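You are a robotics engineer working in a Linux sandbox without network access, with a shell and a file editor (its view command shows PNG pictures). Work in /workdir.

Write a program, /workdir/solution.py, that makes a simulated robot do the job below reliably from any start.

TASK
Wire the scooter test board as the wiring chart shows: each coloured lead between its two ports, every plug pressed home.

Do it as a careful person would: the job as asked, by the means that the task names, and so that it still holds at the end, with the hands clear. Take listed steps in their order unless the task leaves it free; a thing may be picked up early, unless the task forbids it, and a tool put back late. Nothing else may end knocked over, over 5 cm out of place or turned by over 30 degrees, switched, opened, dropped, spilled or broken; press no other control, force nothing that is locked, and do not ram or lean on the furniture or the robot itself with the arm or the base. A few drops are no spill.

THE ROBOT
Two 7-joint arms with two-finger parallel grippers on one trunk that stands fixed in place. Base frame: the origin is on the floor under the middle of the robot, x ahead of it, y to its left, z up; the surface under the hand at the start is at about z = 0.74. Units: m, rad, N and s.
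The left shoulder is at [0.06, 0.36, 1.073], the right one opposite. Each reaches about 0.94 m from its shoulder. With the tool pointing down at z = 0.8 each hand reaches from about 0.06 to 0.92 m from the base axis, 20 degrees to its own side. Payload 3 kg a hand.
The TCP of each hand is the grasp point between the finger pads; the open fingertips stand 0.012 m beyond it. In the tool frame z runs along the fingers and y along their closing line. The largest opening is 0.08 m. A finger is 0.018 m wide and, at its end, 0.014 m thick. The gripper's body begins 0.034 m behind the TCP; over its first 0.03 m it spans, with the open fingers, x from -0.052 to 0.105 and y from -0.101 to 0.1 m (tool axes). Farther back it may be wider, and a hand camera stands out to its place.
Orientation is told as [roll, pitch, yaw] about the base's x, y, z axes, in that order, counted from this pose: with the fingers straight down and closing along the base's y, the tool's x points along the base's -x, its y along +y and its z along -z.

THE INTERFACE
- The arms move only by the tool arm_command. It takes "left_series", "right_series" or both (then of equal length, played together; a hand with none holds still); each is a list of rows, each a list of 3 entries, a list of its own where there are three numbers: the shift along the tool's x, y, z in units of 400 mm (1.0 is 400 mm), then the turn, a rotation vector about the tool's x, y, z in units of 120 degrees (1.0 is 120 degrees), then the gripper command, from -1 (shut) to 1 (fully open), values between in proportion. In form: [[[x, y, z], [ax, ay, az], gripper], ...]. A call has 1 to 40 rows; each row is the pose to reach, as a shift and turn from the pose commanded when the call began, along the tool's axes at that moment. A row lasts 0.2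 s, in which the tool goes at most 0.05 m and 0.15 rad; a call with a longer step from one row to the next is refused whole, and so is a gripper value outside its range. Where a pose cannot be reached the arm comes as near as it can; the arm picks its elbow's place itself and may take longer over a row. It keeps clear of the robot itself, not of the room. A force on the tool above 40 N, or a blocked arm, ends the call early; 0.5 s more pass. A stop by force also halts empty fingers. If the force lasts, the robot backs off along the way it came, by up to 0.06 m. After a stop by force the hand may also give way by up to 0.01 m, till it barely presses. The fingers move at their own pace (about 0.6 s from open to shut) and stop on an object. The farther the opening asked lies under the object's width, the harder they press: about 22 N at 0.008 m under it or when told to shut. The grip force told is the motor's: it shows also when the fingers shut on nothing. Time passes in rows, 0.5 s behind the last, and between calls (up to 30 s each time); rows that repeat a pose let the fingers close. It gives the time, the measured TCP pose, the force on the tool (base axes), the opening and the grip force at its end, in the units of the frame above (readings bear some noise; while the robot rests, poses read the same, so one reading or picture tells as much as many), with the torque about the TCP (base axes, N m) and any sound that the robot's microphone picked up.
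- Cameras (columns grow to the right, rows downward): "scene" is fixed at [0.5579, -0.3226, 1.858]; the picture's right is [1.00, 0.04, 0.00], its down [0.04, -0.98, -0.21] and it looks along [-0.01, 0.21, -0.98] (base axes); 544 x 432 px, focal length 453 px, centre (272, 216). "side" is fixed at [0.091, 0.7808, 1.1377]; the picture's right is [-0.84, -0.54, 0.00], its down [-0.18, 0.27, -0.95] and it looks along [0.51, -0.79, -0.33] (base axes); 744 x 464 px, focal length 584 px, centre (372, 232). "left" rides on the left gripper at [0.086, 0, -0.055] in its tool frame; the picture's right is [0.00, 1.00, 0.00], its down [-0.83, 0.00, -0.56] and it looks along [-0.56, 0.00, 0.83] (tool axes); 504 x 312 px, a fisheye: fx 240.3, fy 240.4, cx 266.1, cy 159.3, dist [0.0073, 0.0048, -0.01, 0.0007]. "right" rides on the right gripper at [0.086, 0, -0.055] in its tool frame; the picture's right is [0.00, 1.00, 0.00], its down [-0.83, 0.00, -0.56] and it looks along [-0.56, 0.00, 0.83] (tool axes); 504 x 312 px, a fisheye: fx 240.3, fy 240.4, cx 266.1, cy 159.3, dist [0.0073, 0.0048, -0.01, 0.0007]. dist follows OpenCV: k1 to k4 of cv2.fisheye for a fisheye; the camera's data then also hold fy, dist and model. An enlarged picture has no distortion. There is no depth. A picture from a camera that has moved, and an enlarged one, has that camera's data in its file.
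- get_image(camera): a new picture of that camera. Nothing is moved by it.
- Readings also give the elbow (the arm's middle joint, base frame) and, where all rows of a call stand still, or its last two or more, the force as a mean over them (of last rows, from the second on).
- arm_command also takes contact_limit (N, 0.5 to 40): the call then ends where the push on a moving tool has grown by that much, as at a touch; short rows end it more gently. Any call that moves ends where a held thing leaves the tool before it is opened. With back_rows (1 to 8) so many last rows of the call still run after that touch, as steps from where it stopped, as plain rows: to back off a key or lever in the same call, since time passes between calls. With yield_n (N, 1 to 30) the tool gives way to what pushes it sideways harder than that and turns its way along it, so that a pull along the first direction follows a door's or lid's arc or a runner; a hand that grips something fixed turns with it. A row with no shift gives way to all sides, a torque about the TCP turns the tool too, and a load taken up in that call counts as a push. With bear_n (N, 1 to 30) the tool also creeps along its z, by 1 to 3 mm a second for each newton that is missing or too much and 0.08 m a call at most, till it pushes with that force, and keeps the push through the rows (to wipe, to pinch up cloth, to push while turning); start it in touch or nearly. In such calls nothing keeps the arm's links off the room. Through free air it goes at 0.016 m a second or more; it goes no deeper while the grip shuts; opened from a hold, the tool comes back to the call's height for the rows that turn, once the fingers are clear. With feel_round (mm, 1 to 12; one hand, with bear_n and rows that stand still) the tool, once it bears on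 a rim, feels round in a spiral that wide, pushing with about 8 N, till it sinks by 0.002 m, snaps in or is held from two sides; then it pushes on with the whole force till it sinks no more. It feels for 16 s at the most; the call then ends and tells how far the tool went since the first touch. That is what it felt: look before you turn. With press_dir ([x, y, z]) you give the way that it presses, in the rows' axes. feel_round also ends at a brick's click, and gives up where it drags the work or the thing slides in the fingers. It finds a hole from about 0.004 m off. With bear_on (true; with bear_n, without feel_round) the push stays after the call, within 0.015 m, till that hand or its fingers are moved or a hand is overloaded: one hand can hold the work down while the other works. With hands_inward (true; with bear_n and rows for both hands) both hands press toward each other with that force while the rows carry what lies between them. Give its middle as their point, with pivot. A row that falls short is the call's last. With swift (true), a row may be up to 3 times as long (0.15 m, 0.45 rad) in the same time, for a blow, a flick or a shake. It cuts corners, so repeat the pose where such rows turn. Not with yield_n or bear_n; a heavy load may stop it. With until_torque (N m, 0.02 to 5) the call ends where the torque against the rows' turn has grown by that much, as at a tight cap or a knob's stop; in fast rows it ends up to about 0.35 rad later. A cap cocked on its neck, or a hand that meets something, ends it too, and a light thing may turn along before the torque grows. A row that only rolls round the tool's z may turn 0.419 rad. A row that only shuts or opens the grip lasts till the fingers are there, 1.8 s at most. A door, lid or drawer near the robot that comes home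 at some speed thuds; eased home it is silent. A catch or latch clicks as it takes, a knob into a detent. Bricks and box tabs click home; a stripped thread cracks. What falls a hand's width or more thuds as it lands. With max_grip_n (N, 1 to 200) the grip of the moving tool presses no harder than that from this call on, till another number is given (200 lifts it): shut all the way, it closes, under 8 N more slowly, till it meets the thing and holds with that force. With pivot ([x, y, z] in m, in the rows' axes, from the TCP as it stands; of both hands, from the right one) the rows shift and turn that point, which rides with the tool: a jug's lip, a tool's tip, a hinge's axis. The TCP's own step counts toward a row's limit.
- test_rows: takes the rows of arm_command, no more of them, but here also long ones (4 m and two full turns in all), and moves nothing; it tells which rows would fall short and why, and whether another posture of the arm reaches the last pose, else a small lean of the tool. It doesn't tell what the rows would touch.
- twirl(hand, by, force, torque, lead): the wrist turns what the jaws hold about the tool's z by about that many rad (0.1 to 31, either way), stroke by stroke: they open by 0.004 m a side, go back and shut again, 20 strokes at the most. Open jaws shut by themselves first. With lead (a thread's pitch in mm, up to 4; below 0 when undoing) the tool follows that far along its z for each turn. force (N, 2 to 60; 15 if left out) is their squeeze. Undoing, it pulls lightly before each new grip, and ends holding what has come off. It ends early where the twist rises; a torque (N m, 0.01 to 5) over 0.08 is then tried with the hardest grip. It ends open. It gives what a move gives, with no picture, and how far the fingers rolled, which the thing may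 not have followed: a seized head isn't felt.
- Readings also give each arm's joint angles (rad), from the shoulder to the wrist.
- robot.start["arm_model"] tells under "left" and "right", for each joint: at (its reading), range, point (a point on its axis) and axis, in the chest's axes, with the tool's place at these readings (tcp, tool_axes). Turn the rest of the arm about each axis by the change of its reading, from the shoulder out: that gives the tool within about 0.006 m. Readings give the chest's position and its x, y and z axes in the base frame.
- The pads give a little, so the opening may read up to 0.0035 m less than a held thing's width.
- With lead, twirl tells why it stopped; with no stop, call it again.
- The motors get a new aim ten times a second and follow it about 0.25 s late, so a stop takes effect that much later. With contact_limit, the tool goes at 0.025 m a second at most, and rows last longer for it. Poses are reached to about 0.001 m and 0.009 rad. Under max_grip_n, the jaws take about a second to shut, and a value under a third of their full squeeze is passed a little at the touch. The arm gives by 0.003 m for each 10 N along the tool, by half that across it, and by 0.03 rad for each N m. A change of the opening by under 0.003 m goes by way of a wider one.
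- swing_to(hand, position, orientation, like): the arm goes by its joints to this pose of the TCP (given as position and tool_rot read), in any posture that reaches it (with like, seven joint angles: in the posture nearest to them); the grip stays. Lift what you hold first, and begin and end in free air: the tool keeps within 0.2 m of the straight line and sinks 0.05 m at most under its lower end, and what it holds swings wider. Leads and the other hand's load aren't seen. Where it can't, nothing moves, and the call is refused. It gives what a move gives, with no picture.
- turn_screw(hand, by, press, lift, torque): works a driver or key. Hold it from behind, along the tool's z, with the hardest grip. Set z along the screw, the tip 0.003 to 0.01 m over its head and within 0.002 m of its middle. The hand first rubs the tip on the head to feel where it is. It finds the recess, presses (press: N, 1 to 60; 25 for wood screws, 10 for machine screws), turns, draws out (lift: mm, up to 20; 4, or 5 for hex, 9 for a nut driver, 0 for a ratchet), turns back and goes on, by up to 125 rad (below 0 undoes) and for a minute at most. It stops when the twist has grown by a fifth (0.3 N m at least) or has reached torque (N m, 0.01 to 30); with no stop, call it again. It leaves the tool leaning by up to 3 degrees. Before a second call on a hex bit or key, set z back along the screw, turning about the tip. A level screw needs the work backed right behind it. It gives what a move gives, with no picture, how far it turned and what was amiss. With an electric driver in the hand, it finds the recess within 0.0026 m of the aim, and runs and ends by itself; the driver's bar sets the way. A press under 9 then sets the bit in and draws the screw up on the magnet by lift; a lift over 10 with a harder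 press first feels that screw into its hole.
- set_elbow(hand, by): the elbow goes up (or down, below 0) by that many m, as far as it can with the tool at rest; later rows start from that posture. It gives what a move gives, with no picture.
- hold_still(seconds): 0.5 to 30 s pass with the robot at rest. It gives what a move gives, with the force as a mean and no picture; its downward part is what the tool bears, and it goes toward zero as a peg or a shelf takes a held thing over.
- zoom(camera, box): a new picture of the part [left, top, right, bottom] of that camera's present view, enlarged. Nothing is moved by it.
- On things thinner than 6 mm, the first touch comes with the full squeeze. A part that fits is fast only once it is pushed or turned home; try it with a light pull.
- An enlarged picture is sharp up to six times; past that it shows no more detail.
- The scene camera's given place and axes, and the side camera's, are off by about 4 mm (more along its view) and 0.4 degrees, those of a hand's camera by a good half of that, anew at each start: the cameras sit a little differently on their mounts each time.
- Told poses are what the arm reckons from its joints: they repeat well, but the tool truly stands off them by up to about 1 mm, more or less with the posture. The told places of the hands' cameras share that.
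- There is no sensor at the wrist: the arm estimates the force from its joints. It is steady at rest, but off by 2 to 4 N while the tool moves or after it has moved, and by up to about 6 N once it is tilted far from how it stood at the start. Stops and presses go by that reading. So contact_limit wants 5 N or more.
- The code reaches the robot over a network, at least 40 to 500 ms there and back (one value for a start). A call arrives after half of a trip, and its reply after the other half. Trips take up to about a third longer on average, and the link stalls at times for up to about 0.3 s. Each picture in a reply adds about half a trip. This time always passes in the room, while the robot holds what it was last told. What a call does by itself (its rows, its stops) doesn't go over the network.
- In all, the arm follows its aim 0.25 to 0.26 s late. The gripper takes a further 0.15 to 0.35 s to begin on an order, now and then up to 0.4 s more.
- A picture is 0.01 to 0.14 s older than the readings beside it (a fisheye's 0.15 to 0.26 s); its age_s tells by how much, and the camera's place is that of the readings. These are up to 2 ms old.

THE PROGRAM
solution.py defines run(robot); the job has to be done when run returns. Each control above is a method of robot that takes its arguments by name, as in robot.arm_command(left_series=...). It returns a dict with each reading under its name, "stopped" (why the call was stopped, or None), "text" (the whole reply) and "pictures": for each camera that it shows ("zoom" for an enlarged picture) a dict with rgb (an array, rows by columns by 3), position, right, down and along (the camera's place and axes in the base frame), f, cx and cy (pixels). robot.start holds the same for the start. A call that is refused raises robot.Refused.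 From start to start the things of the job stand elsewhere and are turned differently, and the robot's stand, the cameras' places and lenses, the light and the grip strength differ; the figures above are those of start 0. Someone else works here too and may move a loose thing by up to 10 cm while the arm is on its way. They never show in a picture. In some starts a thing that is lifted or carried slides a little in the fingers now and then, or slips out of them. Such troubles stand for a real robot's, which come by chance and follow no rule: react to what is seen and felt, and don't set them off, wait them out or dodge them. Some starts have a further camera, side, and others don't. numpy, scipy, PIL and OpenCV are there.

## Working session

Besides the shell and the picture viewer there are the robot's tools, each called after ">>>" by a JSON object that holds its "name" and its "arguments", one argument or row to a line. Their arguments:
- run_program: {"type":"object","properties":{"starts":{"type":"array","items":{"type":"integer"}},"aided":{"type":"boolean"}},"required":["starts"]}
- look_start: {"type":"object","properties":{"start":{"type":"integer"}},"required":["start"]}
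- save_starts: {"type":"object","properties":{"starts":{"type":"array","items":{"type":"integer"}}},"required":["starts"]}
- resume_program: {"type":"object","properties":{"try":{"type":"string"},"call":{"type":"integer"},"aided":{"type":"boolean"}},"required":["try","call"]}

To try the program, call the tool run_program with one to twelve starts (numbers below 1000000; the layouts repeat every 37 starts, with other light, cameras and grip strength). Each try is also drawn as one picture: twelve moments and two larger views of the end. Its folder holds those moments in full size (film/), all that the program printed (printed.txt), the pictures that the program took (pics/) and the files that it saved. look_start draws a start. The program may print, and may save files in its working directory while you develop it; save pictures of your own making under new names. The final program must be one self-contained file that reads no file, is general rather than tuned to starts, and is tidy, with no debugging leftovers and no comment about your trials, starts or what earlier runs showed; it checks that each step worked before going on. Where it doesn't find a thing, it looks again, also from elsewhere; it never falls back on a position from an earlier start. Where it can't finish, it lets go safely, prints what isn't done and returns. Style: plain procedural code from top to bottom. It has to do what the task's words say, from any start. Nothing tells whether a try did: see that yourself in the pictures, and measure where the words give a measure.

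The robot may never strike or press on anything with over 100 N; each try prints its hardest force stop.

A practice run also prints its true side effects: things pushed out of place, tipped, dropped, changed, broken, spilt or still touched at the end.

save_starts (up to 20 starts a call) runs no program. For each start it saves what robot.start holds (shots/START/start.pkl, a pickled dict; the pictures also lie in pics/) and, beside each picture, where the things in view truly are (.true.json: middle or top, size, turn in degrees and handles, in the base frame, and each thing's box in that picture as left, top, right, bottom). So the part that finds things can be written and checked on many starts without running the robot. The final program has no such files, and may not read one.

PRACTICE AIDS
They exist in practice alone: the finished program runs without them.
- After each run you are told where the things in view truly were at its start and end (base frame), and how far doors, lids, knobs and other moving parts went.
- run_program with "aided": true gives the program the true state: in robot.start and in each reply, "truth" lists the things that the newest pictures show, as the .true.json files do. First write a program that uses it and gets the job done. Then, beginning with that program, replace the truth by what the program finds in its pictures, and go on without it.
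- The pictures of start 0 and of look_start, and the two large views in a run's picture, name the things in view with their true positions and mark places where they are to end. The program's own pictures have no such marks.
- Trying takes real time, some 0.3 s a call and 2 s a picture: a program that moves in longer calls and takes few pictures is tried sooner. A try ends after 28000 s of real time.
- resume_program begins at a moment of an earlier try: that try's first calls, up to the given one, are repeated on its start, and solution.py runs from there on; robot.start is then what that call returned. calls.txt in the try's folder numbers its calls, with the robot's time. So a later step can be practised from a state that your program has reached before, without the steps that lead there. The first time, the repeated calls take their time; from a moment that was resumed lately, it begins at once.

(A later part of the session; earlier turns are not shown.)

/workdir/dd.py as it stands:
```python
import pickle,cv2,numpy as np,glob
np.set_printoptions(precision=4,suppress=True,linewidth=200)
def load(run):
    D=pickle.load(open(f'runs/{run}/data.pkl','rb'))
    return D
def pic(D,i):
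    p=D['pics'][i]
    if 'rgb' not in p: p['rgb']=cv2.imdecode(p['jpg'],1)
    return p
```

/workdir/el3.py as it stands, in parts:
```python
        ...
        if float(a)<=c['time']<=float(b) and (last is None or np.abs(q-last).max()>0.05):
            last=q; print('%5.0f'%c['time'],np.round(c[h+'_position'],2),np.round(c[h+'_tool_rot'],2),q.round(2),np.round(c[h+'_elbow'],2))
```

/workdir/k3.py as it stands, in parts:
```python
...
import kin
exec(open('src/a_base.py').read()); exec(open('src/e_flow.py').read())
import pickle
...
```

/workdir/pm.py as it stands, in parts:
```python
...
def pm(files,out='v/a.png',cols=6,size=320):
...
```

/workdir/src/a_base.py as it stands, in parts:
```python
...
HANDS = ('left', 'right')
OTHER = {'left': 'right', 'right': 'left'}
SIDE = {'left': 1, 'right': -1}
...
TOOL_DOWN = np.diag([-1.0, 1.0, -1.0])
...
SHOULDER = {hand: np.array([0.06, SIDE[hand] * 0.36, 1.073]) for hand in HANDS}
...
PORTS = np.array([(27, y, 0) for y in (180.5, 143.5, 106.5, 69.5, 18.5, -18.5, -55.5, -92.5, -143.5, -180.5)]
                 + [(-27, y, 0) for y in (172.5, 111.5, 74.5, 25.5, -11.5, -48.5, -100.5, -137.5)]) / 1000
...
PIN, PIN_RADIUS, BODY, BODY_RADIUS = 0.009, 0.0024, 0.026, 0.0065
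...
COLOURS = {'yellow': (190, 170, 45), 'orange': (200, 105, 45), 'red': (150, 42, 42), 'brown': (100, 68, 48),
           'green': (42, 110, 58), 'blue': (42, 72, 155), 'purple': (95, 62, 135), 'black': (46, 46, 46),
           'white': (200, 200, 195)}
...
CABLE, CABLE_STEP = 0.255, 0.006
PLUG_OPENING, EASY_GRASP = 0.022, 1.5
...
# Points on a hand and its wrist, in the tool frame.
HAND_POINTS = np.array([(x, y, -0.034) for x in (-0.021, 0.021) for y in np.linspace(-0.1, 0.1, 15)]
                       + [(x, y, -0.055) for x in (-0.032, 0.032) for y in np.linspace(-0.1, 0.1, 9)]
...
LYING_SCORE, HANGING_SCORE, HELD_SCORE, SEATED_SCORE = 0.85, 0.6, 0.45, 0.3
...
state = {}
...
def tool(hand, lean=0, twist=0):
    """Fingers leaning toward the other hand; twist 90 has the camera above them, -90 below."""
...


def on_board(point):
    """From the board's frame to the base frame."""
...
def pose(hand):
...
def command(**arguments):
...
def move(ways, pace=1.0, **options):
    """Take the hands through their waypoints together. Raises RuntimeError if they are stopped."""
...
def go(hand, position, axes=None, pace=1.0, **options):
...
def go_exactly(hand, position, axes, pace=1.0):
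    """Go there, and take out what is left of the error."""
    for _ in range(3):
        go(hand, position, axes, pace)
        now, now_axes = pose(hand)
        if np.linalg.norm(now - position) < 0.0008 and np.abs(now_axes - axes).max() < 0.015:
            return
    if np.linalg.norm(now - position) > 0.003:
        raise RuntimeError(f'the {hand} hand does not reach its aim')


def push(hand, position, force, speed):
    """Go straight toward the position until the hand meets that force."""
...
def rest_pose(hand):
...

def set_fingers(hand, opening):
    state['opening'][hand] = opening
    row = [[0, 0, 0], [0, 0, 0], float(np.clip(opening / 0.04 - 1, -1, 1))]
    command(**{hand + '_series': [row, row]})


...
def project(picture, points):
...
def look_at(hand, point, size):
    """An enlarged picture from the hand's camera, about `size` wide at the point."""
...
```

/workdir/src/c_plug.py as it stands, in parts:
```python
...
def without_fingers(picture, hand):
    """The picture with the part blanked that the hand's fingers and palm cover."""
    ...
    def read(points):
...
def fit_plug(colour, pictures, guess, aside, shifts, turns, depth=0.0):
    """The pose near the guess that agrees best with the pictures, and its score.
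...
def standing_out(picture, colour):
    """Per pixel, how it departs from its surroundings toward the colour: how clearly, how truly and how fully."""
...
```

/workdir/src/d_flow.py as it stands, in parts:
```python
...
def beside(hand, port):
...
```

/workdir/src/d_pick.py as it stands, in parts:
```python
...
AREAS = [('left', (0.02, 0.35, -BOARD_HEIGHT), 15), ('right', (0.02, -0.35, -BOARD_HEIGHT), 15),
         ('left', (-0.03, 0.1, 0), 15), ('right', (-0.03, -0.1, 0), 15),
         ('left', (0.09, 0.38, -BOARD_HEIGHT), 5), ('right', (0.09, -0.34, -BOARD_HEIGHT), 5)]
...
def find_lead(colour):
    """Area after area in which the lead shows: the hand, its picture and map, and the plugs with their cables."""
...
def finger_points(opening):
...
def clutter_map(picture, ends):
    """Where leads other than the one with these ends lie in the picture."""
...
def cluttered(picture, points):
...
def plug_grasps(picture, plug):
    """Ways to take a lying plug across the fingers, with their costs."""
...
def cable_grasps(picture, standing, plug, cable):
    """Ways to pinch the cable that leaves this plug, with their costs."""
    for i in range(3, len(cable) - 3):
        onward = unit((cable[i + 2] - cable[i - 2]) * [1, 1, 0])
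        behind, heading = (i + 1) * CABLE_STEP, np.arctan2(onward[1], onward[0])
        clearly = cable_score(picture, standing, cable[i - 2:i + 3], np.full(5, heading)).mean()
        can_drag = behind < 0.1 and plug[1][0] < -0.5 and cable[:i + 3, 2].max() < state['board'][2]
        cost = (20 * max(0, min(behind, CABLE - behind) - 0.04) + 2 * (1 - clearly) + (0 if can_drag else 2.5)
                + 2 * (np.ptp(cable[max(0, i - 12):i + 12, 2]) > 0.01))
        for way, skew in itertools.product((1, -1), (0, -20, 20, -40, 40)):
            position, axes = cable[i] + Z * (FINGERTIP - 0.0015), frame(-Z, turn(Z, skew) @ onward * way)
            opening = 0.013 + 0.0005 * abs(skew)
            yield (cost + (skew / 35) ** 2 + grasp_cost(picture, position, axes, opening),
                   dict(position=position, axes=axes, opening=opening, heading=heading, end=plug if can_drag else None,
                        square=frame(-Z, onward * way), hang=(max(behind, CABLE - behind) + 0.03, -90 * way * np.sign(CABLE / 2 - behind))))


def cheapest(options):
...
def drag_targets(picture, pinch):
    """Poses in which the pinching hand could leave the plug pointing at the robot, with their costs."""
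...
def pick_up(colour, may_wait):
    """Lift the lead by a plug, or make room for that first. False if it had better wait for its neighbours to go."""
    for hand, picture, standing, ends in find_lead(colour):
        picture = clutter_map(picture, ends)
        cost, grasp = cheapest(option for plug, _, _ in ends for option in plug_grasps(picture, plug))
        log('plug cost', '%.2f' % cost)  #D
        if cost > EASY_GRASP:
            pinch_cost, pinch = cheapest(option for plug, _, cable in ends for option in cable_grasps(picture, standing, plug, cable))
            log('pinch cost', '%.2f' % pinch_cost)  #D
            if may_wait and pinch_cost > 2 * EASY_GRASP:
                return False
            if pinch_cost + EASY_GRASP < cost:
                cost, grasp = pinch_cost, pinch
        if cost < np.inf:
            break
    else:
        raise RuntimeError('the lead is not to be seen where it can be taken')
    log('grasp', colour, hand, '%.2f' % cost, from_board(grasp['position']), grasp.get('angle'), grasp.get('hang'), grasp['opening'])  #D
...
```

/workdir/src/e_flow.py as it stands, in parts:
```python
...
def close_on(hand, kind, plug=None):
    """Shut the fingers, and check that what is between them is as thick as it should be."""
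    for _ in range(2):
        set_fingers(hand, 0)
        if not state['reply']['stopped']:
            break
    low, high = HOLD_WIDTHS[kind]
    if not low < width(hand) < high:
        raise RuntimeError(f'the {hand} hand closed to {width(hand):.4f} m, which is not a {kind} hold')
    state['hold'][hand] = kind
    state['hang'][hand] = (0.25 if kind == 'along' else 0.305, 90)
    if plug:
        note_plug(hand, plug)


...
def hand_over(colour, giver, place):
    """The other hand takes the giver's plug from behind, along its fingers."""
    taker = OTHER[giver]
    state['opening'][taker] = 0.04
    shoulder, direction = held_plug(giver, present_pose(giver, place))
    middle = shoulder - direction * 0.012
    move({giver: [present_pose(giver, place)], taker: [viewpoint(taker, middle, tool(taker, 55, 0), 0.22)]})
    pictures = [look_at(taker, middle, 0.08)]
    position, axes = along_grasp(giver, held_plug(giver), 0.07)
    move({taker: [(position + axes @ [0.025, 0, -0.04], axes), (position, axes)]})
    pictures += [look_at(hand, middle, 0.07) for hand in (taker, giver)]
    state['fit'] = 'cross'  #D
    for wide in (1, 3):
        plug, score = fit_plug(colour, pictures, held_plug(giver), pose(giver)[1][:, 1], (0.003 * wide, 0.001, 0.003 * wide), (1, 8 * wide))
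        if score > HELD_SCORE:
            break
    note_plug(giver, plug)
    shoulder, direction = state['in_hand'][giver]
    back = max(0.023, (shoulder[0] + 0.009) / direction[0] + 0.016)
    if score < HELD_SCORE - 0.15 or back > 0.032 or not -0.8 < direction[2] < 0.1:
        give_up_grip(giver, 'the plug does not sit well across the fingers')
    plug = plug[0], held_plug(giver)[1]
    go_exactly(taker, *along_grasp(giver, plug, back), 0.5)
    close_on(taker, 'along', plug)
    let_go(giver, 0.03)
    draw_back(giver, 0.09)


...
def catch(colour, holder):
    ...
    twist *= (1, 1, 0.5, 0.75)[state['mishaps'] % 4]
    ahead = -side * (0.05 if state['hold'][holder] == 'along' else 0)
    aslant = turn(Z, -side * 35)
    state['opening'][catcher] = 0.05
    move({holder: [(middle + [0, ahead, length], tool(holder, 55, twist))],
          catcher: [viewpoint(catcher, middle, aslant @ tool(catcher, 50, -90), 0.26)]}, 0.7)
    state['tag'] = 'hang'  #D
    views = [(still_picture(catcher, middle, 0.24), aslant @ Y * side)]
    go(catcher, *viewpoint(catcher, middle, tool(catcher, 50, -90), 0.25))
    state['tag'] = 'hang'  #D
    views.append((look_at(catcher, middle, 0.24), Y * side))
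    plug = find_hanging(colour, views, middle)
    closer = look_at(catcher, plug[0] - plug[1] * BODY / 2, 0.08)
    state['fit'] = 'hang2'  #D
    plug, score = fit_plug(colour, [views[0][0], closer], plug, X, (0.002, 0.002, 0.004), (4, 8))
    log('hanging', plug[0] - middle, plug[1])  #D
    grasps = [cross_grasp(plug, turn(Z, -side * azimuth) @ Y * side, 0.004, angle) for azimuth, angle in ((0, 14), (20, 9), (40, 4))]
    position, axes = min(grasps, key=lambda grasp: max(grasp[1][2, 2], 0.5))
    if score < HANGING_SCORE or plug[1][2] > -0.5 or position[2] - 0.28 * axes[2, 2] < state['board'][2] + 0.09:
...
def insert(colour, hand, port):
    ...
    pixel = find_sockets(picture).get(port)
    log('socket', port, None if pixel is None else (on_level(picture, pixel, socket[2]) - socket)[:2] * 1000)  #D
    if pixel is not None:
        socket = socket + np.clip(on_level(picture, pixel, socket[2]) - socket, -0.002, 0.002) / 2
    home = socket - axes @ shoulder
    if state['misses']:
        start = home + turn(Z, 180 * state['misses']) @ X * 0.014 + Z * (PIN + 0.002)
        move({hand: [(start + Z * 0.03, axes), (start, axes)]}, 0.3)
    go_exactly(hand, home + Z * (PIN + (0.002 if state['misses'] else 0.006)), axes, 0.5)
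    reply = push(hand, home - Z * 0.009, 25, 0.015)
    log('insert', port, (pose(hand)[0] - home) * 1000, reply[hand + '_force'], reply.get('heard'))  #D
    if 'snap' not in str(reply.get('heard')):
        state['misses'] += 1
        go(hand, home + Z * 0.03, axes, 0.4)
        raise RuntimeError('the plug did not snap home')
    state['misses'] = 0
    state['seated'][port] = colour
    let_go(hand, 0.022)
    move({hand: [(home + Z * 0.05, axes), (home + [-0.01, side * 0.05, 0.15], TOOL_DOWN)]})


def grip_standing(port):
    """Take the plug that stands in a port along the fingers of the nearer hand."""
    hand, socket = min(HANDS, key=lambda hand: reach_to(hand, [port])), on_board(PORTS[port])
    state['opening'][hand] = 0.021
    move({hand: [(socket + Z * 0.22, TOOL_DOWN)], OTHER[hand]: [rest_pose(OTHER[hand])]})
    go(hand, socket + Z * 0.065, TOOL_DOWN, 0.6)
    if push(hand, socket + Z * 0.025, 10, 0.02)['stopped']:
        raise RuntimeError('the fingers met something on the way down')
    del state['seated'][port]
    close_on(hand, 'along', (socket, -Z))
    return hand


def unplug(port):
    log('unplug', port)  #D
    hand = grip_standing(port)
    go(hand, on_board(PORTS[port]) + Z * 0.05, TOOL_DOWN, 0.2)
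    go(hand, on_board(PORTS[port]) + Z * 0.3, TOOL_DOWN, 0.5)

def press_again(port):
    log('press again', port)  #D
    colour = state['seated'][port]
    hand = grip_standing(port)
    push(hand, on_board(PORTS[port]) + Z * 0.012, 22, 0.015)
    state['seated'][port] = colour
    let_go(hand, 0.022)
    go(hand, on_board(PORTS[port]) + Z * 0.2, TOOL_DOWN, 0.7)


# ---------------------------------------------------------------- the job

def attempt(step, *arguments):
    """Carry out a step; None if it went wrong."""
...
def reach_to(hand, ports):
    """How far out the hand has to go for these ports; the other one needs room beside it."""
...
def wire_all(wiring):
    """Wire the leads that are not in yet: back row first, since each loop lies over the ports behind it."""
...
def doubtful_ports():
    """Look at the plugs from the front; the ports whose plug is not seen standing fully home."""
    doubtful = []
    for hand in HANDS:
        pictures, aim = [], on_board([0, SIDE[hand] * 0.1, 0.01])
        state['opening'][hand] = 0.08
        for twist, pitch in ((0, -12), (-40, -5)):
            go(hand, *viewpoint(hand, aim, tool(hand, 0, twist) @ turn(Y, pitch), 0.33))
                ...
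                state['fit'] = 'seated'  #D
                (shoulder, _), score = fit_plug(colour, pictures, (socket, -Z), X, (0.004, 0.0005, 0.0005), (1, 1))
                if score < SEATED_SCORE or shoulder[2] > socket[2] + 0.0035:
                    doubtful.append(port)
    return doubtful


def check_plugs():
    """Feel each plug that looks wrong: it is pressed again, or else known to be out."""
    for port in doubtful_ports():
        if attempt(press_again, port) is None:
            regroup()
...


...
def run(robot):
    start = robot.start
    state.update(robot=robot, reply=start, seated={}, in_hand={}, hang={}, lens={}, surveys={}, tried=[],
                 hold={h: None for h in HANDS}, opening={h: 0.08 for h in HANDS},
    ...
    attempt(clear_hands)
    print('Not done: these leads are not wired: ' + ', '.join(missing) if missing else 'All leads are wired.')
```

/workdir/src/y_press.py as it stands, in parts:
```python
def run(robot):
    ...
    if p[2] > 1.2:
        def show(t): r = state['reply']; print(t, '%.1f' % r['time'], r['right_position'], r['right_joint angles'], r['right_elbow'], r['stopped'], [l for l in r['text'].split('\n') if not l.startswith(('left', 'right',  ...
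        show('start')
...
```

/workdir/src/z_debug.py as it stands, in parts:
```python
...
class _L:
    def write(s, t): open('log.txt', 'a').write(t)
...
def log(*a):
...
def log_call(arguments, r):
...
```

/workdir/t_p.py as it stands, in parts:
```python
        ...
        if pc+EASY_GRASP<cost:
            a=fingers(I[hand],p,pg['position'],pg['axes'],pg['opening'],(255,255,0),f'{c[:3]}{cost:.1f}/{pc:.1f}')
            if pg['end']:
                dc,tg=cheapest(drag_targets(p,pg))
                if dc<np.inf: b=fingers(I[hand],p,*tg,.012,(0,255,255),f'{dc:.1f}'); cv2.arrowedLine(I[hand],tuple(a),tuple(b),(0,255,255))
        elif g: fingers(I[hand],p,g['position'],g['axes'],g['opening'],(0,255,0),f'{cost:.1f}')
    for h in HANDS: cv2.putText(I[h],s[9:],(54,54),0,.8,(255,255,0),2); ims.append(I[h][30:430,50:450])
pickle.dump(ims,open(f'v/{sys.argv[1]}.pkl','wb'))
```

View /workdir/v/a.png

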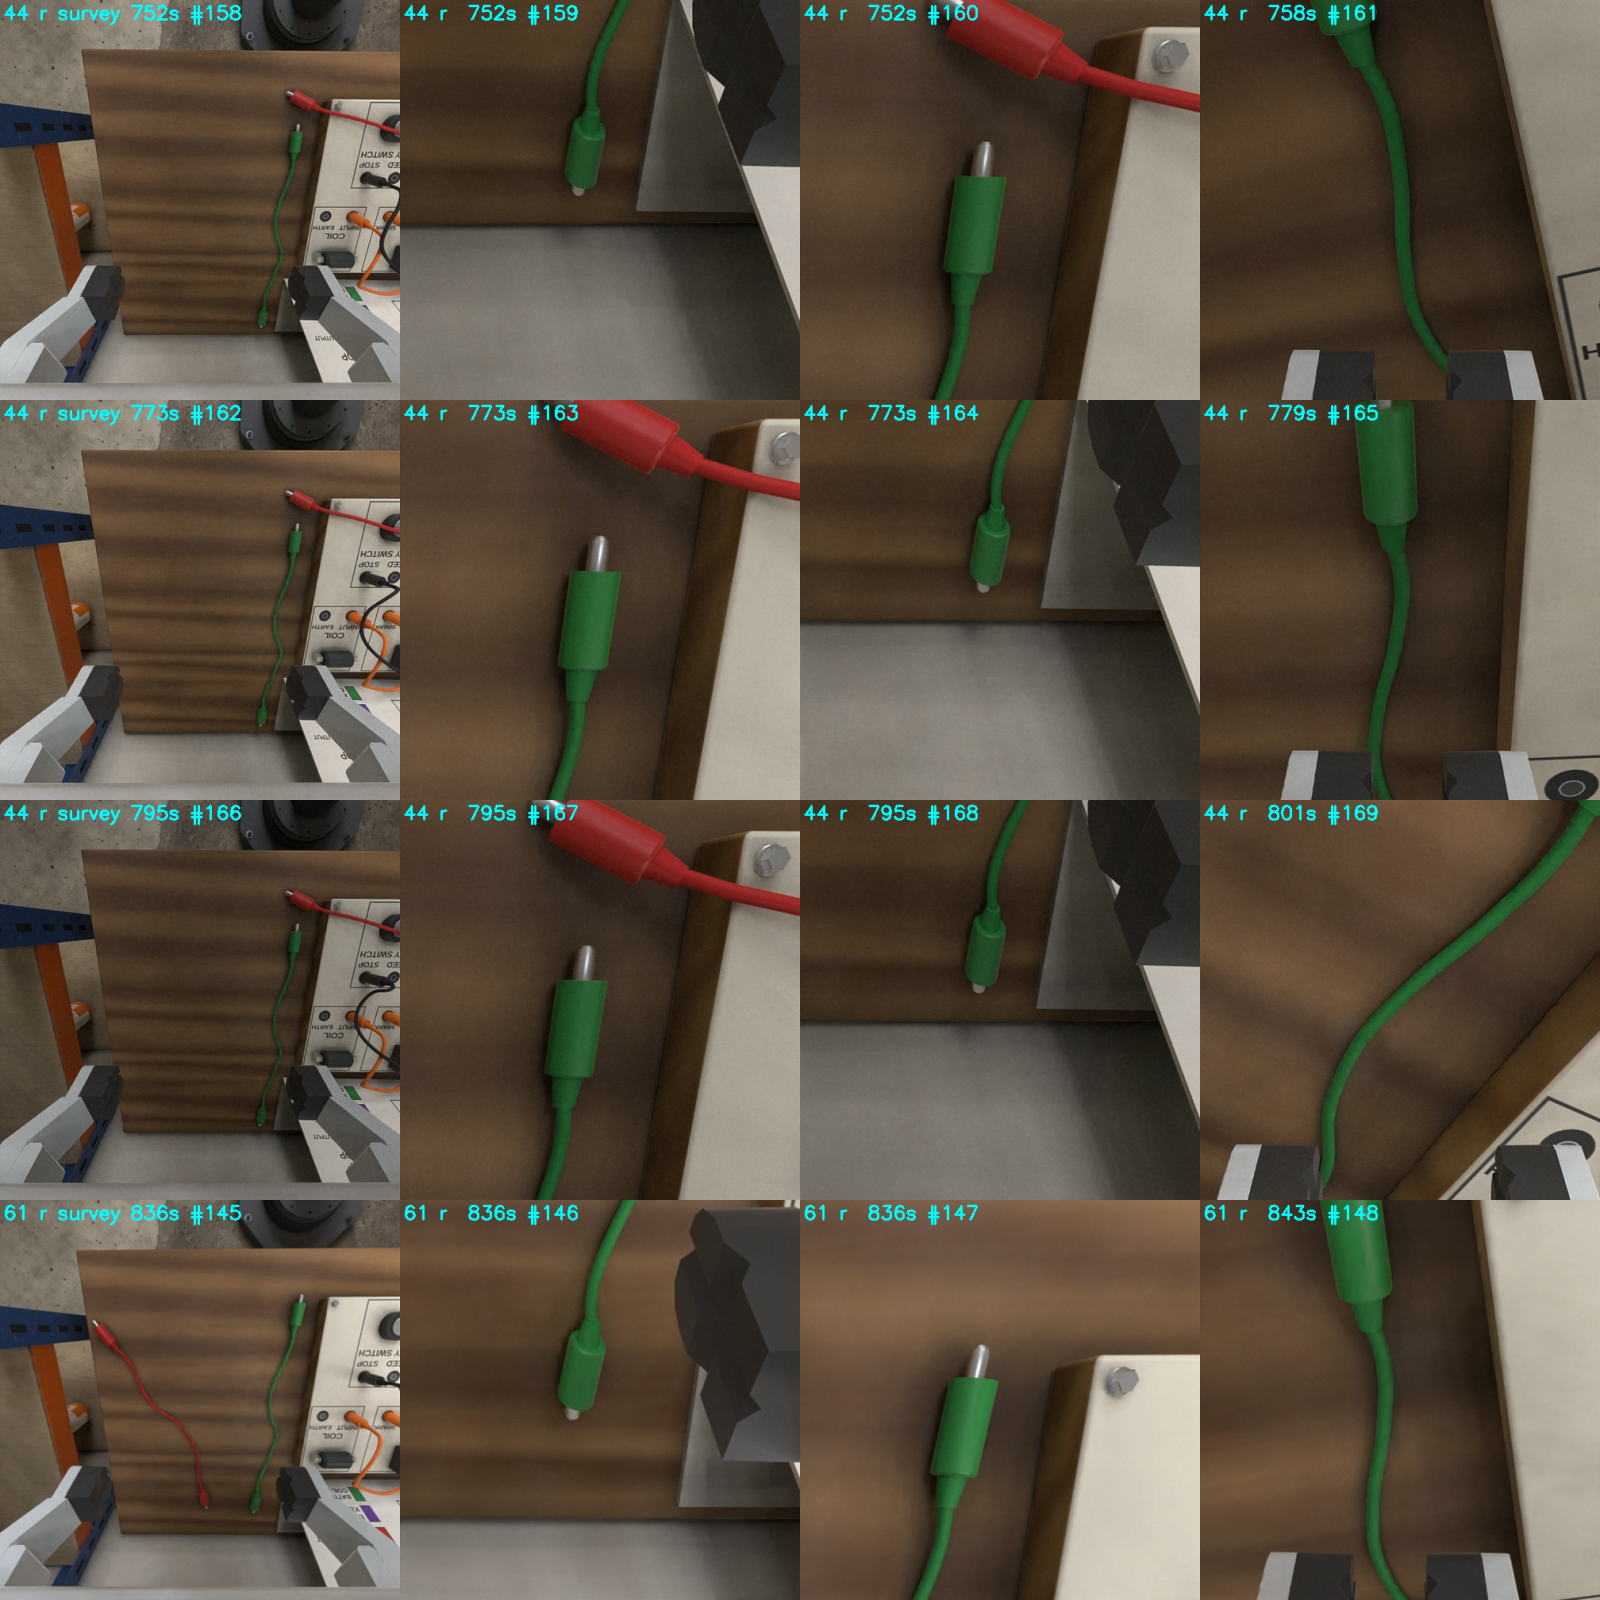

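```bash
cd /workdir; python3 - <<'E'
def sub(p,a,b):
    s=open(p).read(); assert s.count(a)==1,(p,a,s.count(a)); open(p,'w').write(s.replace(a,b))
A,D,F='src/a_base.py','src/d_pick.py','src/e_flow.py'
sub(A,"for x in (-0.021, 0.021) for y in np.linspace(-0.1, 0.1, 15)]","for x in (-0.021, 0, 0.021) for y in np.linspace(-0.1, 0.1, 15)]")
sub(A,'''def set_fingers(hand, opening):''','''def raise_elbow(hand):
    """An elbow that has swung outward would bring the forearm against the rack when the hand leans."""
    for _ in range(3):
        if SIDE[hand] * (state['reply'][hand + '_elbow'][1] - SHOULDER[hand][1]) < 0.04:
            return
        state['reply'] = state['robot'].set_elbow(hand=hand, by=0.15)
        log_call({hand + '_series': 0}, state['reply']); log('elbow', hand, state['reply'][hand + '_elbow'])  #D


def bear_down(hand, **options):
    """Press what the hand holds straight down with an even force; True if something was heard to snap."""
    reply = command(**{hand + '_series': [[[0, 0, 0], [0, 0, 0], -1]] * 8}, bear_n=25, press_dir=(-Z @ pose(hand)[1]).tolist(), **options)
    return 'snap' in str(reply.get('heard'))


def set_fingers(hand, opening):''')
sub(F,'''    pictures = [look_at(taker, middle, 0.08)]
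''','''    raise_elbow(taker)
    pictures = [look_at(taker, middle, 0.08)]
''')
sub(F,'''tool(catcher, 50, -90), 0.25))
''','''tool(catcher, 50, -90), 0.25))
    raise_elbow(catcher)
''')
sub(F,'''    go_exactly(hand, home + Z * (PIN + (0.002 if state['misses'] else 0.006)), axes, 0.5)
    reply = push(hand, home - Z * 0.009, 25, 0.015)
    log('insert', port, (pose(hand)[0] - home) * 1000, reply[hand + '_force'], reply.get('heard'))  #D
    if 'snap' not in str(reply.get('heard')):
        state['misses'] += 1
        go(hand, home + Z * 0.03, axes, 0.4)
''','''    go_exactly(hand, home + Z * (PIN + (0.002 if state['misses'] else 0.006)), axes, 0.5)
    snaps = [bear_down(hand, feel_round=4), bear_down(hand)]
    log('insert', port, (pose(hand)[0] - home) * 1000, state['reply'][hand + '_force'], 'snap' if any(snaps) else None, snaps)  #D
    if not any(snaps) or pose(hand)[0][2] > home[2] + 0.003:
        state['misses'] += 1
        go(hand, home + Z * 0.04, axes, 0.3)
''')
sub(F,'''def grip_standing(port):
    """Take the plug that stands in a port along the fingers of the nearer hand."""
    hand, socket = min(HANDS, key=lambda hand: reach_to(hand, [port])), on_board(PORTS[port])
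    state['opening'][hand] = 0.021
    move({hand: [(socket + Z * 0.22, TOOL_DOWN)], OTHER[hand]: [rest_pose(OTHER[hand])]})
    go(hand, socket + Z * 0.065, TOOL_DOWN, 0.6)
    if push(hand, socket + Z * 0.025, 10, 0.02)['stopped']:
        raise RuntimeError('the fingers met something on the way down')
    del state['seated'][port]
    close_on(hand, 'along', (socket, -Z))
    return hand


def unplug(port):
    log('unplug', port)  #D
    hand = grip_standing(port)
''','''def grip_standing(port, shoulder):
    """Take the plug that stands in a port along the fingers of the nearer hand."""
    hand = min(HANDS, key=lambda hand: reach_to(hand, [port]))
    state['opening'][hand] = 0.025
    move({hand: [(shoulder + Z * 0.22, TOOL_DOWN)], OTHER[hand]: [rest_pose(OTHER[hand])]})
    go_exactly(hand, shoulder + Z * 0.065, TOOL_DOWN, 0.6)
    if push(hand, shoulder + Z * 0.025, 10, 0.02)['stopped']:
        raise RuntimeError('the fingers met something on the way down')
    del state['seated'][port]
    close_on(hand, 'along', (shoulder, -Z))
    return hand


def unplug(port):
    log('unplug', port)  #D
    hand = grip_standing(port, on_board(PORTS[port]))
''')
sub(F,'''def press_again(port):
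    log('press again', port)  #D
    colour = state['seated'][port]
    hand = grip_standing(port)
    push(hand, on_board(PORTS[port]) + Z * 0.012, 22, 0.015)
    state['seated'][port] = colour
''','''def press_again(port):
    log('press again', port)  #D
    colour = state['seated'][port]
    hand = grip_standing(port, state['doubtful'][port])
    go(hand, on_board(PORTS[port]) + Z * (pose(hand)[0][2] - state['board'][2]), TOOL_DOWN)
    bear_down(hand, feel_round=4)
    bear_down(hand)
    log('pressed', pose(hand)[0] - on_board(PORTS[port]))  #D
    state['seated'][port] = colour
    if pose(hand)[0][2] < state['board'][2] + 0.028:
        del state['doubtful'][port]
''')
sub(F,'''    """Look at the plugs from the front; the ports whose plug is not seen standing fully home."""
    doubtful = []
''','''    """Look at the plugs from the front; the ports whose plug is not seen fully home, with where to grip it."""
    doubtful = {}
''')
sub(F,'''                (shoulder, _), score = fit_plug(colour, pictures, (socket, -Z), X, (0.004, 0.0005, 0.0005), (1, 1))
                if score < SEATED_SCORE or shoulder[2] > socket[2] + 0.0035:
                    doubtful.append(port)
''','''                (shoulder, direction), score = fit_plug(colour, pictures, (socket, -Z), X, (0.004, 0.0005, 0.0005), (1, 1))
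                if score < SEATED_SCORE:
                    doubtful[port] = socket
                elif shoulder[2] > socket[2] + 0.003:
                    doubtful[port] = shoulder - direction * [0.02, 0.02, 0]
''')
sub(F,'''    """Feel each plug that looks wrong: it is pressed again, or else known to be out."""
    for port in doubtful_ports():
''','''    """Feel each plug that looks wrong: it is pressed home, found to be out, or stays in doubt."""
    state['doubtful'] = doubtful_ports()
    for port in list(state['doubtful']):
''')
sub(F,"seated={}, in_hand={}","seated={}, doubtful={}, in_hand={}")
sub(F,'''    for _ in range(2):
        wire_all(state['wiring'])
        attempt(check_plugs)
        missing = [colour for colour, ports in state['wiring'].items() if any(port not in state['seated'] for port in ports)]
''','''    for _ in range(3):
        wire_all(state['wiring'])
        attempt(check_plugs)
        missing = [colour for colour, ports in state['wiring'].items()
                   if any(port not in state['seated'] or port in state['doubtful'] for port in ports)]
''')
sub(F,"'Not done: these leads are not wired: '","'Not done: these leads are not home in both ports: '")
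sub(D,"pinch_cost > 2 * EASY_GRASP","pinch_cost > EASY_GRASP")
E
cat t_fit.py | head -30
cat > t_cl.py <<'E'
# t_cl.py run:time:colour ... : colour maps around a lead
from t_fit import *
for f in ('b_board','d_pick','e_flow'): exec(open(f'src/{f}.py').read())
from pm import pm
ims=[]
for spec in sys.argv[1:]:
    run,t,c=spec.split(':'); D=load(run); p=pic(D,min((q for q in D['pics'] if q['tag']=='survey'),key=lambda q:abs(q['time']-float(t)))['index'])
    M={k:standing_out(p,k)[...,2] for k in COLOURS}; own=M[c]; other=np.max([M[k] for k in M if k!=c],0)
    ims+=[p['rgb'][30:430,50:450,::-1],np.uint8(np.dstack([own*0,own,other])*255)[30:430,50:450],np.uint8(np.dstack([other>own+.3]*3)*(other>.55)[...,None]*255)[30:430,50:450]]
pm(ims,cols=6,size=320)
E
OMP_NUM_THREADS=1 python3 t_cl.py 015_start48:713:green 015_start48:737:red 015_start48:60:brown 015_start48:60:black 015_start50:62:orange 015_start50:62:yellow 015_start44:285:blue 015_start44:285:white
```

```text
from dd import *
from pm import pm
import sys,time
for f in ('a_base','c_plug'): exec(open(f'src/{f}.py').read())
np.set_printoptions(precision=2)
def log_fit(*a): pass
def draw(p,q,col,im):
    s,d=q; v=p['position']-s; m=unit(v-d*(v@d)); n=np.cross(d,m); a=np.linspace(0,6.2832,40)[:,None]
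    for t,r in ((0,.0065),(-.026,.0065),(.0071,.0024),(-.035,.00275)):
        cv2.polylines(im,[(project(p,s+t*d+r*(np.cos(a)*m+np.sin(a)*n))*16).astype(np.int32)],True,col,1,cv2.LINE_AA,4)
def show(pics,qs,text):
    out=[]
    for p in pics:
        im=p['rgb'][:,:,::-1].copy()
        for q,c in zip(qs,((0,255,0),(255,0,255),(255,255,0))): draw(p,q,c,im)
        c=project(p,qs[0][0]-qs[0][1]*.011); r=max(60,.03*p['f']/np.linalg.norm(qs[0][0]-p['position']))
        im=cv2.warpAffine(im,np.array([[160/r,0,160-c[0]*160/r],[0,160/r,160-c[1]*160/r]]),(320,320)); cv2.putText(im,text,(4,16),0,.55,(255,255,0),2); out.append(im)
    return out
WS=2
def cover(p,P,A,w):
    c=np.array([[x,y,z] for x in(-.0105,.0105) for y in (-.02,.02) for z in (-.06,.0135)])
    t=np.ones(p['rgb'].shape[:2],np.float32); cv2.fillConvexPoly(t,cv2.convexHull(project(p,P+c@A.T).astype(np.int32)),0); return dict(p,weight=t*WS)
if 0:
    tag=sys.argv[1]; exec(' '.join(sys.argv[2:])); R=[]; ims=[]; rng=np.random.default_rng(1); t0=time.time()
    for s in (0,1,2,3,5,6,10,27,29,30,33):
        D=load(f'011_start{s}')
        for f in D['fits']:
            if 'true' not in f or f['tag']!=tag or np.linalg.norm(f['true'][0]-f['guess'][0])>.02: continue
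            P=[pic(D,i) for i in f['pics']]; h=P[0]['hand']; T,A=P[0]['poses'][h]; sh,d=f['true']; g=f['guess']; aside=A[:,1]
            if tag=='cross': sp=[.003,.0005,.003,1,8]
```

View /workdir/v/a.png

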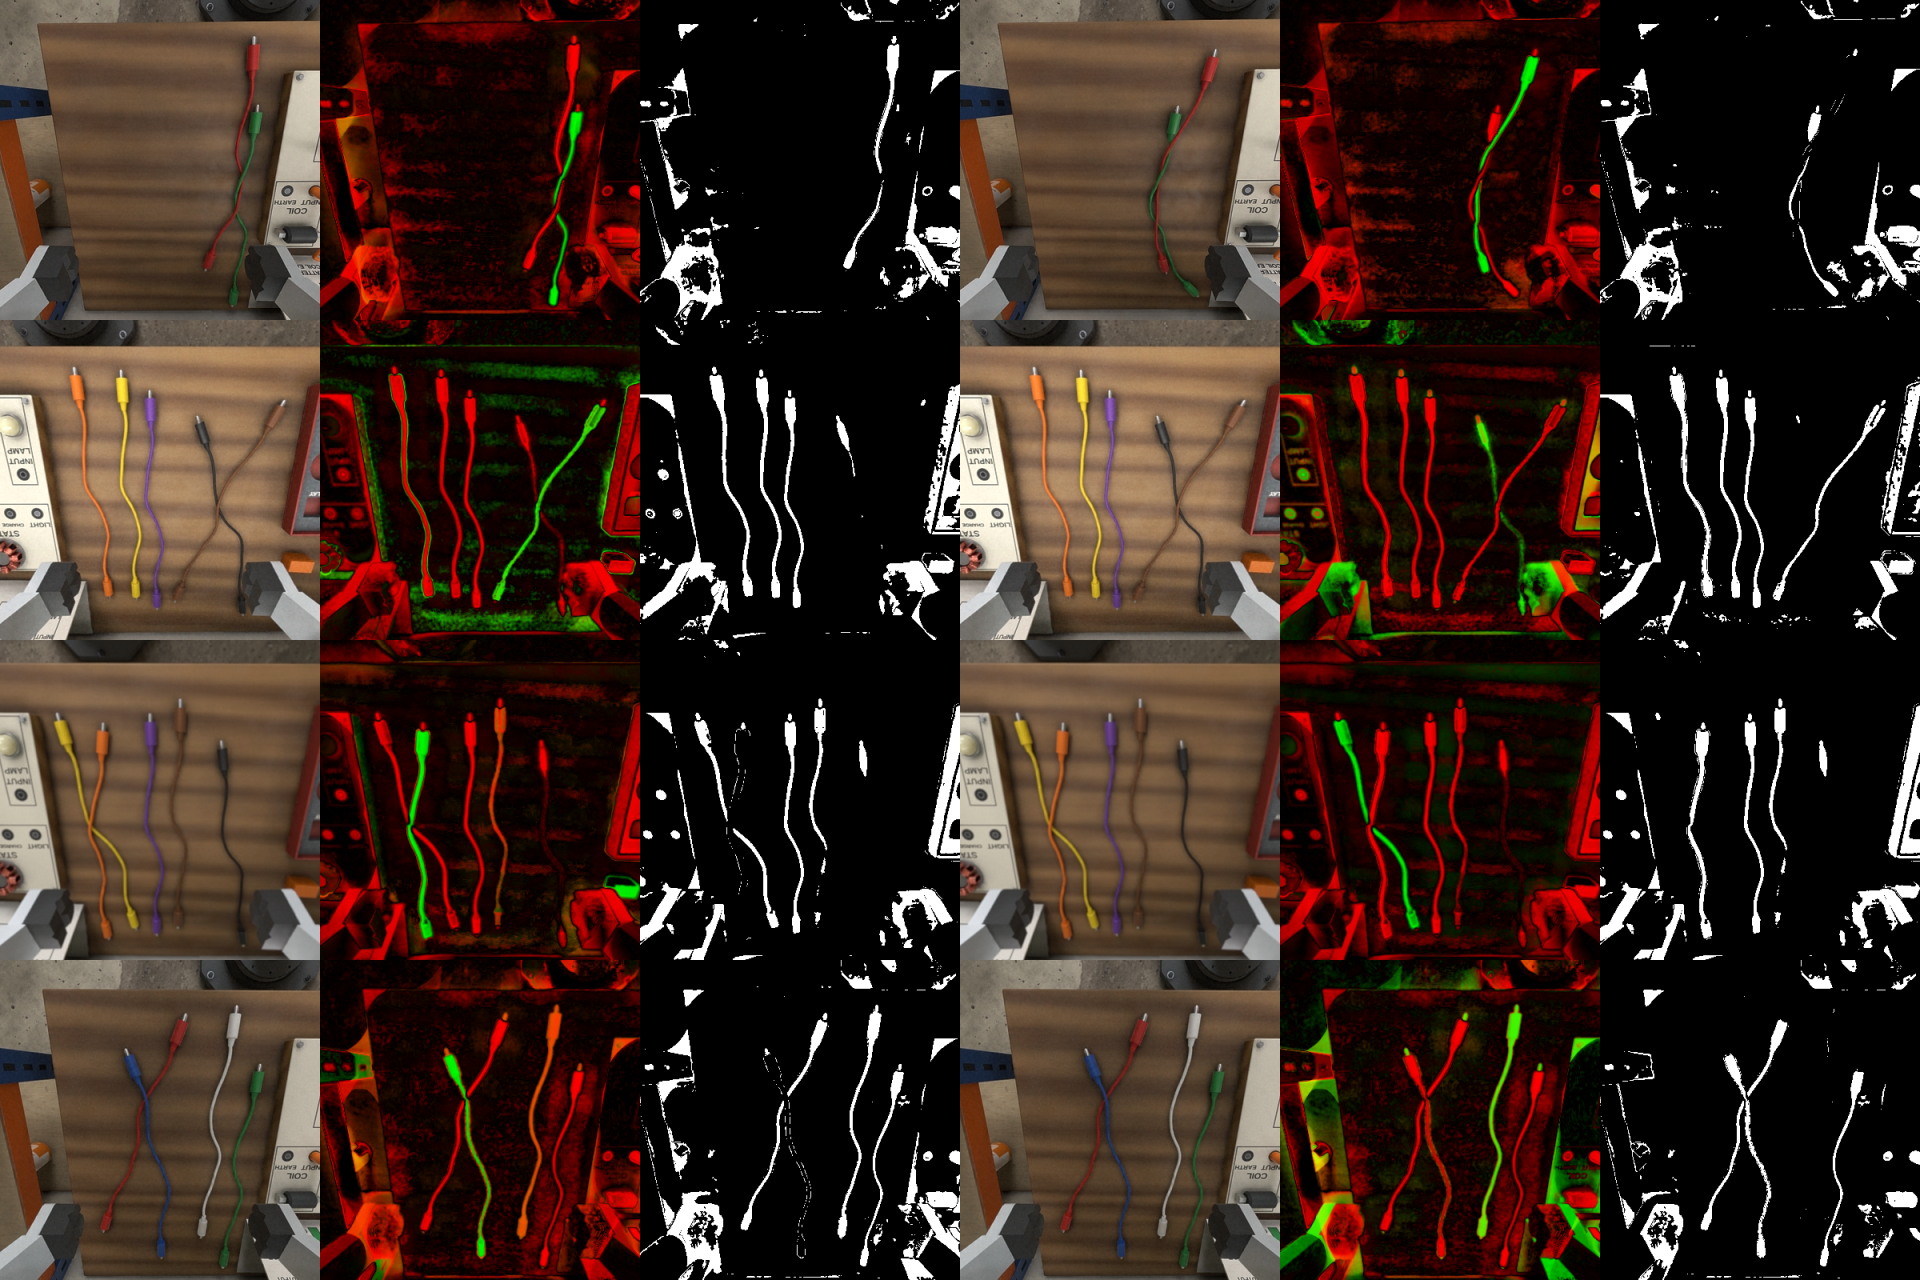

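```bash
cd /workdir; python3 - <<'E'
def sub(p,a,b):
    s=open(p).read(); assert s.count(a)==1,(p,a,s.count(a)); open(p,'w').write(s.replace(a,b))
D='src/d_pick.py'
sub(D,'''    """Ways to pinch the cable that leaves this plug, with their costs."""
''','''    """Ways to pinch the cable that leaves this plug, with their costs; where another runs along it, both might come."""
''')
sub(D,'''        cost = (20 * max(0, min(behind, CABLE - behind) - 0.04) + 2 * (1 - clearly) + (0 if can_drag else 2.5)
                + 2 * (np.ptp(cable[max(0, i - 12):i + 12, 2]) > 0.01))
''','''        beside = cable[max(0, i - 8):i + 9, None] + np.linspace(-0.009, 0.009, 13)[:, None] * np.cross(Z, onward)
        cost = (20 * max(0, min(behind, CABLE - behind) - 0.04) + 2 * (1 - clearly) + (0 if can_drag else 2.5)
                + 2 * (np.ptp(cable[max(0, i - 12):i + 12, 2]) > 0.01) + 60 * cluttered(picture, beside.reshape(-1, 3)))
''')
E
cat > t_q.py <<'E'
# t_q.py out run:time:colour ... : grasp choice in the survey picture taken at that time
from t_fit import *
for f in ('b_board','d_pick','e_flow'): exec(open(f'src/{f}.py').read())
def log(*a): pass
def survey(area):
    h=P0['hand']; P,A=P0['poses'][h]
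    state['reply']={h+'_position':P,h+'_tool_rot':Rotation.from_matrix(A@TOOL_DOWN).as_euler('xyz'),h+'_width':P0['widths'][h]}
    state['surveys'][area]=state['last']=without_fingers(P0,h); return state['last']
def look_at(*a): return state['last']
LYING_SCORE=.8; ALL=AREAS; ims=[]
def fingers(I,p,pos,ax,op,col,text):
    pts=project(p,pos+finger_points(op)[[0,1,11,10,5,6,16,15]]@ax.T).astype(np.int32)
    cv2.polylines(I,[pts[:4],pts[4:]],True,col,1); cv2.putText(I,text,tuple(pts.mean(0).astype(int)-[60,16]),0,.5,(255,255,255),1); return pts.mean(0).astype(int)
for spec in sys.argv[2:]:
    run,t,c=spec.split(':'); D=load(run); P0=pic(D,min((q for q in D['pics'] if q['tag']=='survey'),key=lambda q:abs(q['time']-float(t)))['index'])
    state.update(D['state'],surveys={},tried=[],seated=P0['seated']); AREAS=[ALL[P0['hand']=='right']]; I=P0['rgb'][...,::-1].copy()
    for hand,p,st,ends in find_lead(c):
        p=clutter_map(p,ends); I[p['clutter']>.5]=I[p['clutter']>.5]//2+np.uint8([100,0,100])
        cost,g=cheapest(o for plug,_,_ in ends for o in plug_grasps(p,plug))
        pc,pg=cheapest(o for plug,_,cable in ends for o in cable_grasps(p,st,plug,cable))
        if pc+EASY_GRASP<cost:
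            a=fingers(I,p,pg['position'],pg['axes'],pg['opening'],(255,255,0),f'{cost:.1f}/{pc:.1f}')
            if pg['end']:
                dc,tg=cheapest(drag_targets(p,pg))
                if dc<np.inf: b=fingers(I,p,*tg,.012,(0,255,255),f'{dc:.1f}'); cv2.arrowedLine(I,tuple(a),tuple(b),(0,255,255))
        elif g: fingers(I,p,g['position'],g['axes'],g['opening'],(0,255,0),f'{cost:.1f}/{pc:.1f}')
    cv2.putText(I,f'{run[9:]} {t} {c}',(54,54),0,.7,(255,255,0),2); ims.append(I[30:430,50:450])
pickle.dump(ims,open(f'v/{sys.argv[1]}.pkl','wb'))
E
cat > tq.sh <<'E'
export OMP_NUM_THREADS=1; n=$(( ($#+1)/2 )); python3 t_q.py a "${@:1:$n}" & python3 t_q.py b "${@:$((n+1))}"; wait; python3 -c "
import pickle
from pm import pm
pm(pickle.load(open('v/a.pkl','rb'))+pickle.load(open('v/b.pkl','rb')),cols=5,size=380)"
E
chmod +x tq.sh; S=$(for r in 44 46 48 50 52 60 61 74 93; do grep -E "pinch cost" -A1 runs/015_start$r/log.txt | grep grasp | awk -v r=$r '{gsub("s","",$2); print "015_start" r ":" $2 ":" $5}'; done | grep -v "48:1[0-9][0-9][0-9]" | head -25); echo $S; ./tq.sh $S
```

```text
015_start44:62:orange 015_start44:282:blue 015_start44:302:blue 015_start44:628:black 015_start44:752:green 015_start44:773:green 015_start44:795:green 015_start46:310:blue 015_start48:172:brown 015_start48:713:green 015_start48:737:green 015_start48:759:green 015_start48:781:green 015_start50:439:yellow 015_start52:280:blue 015_start60:257:blue 015_start61:836:green 015_start61:863:green 015_start61:1041:red 015_start74:62:orange 015_start74:270:blue 015_start93:168:brown 015_start93:303:blue 015_start93:323:blue 015_start93:444:yellow
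```

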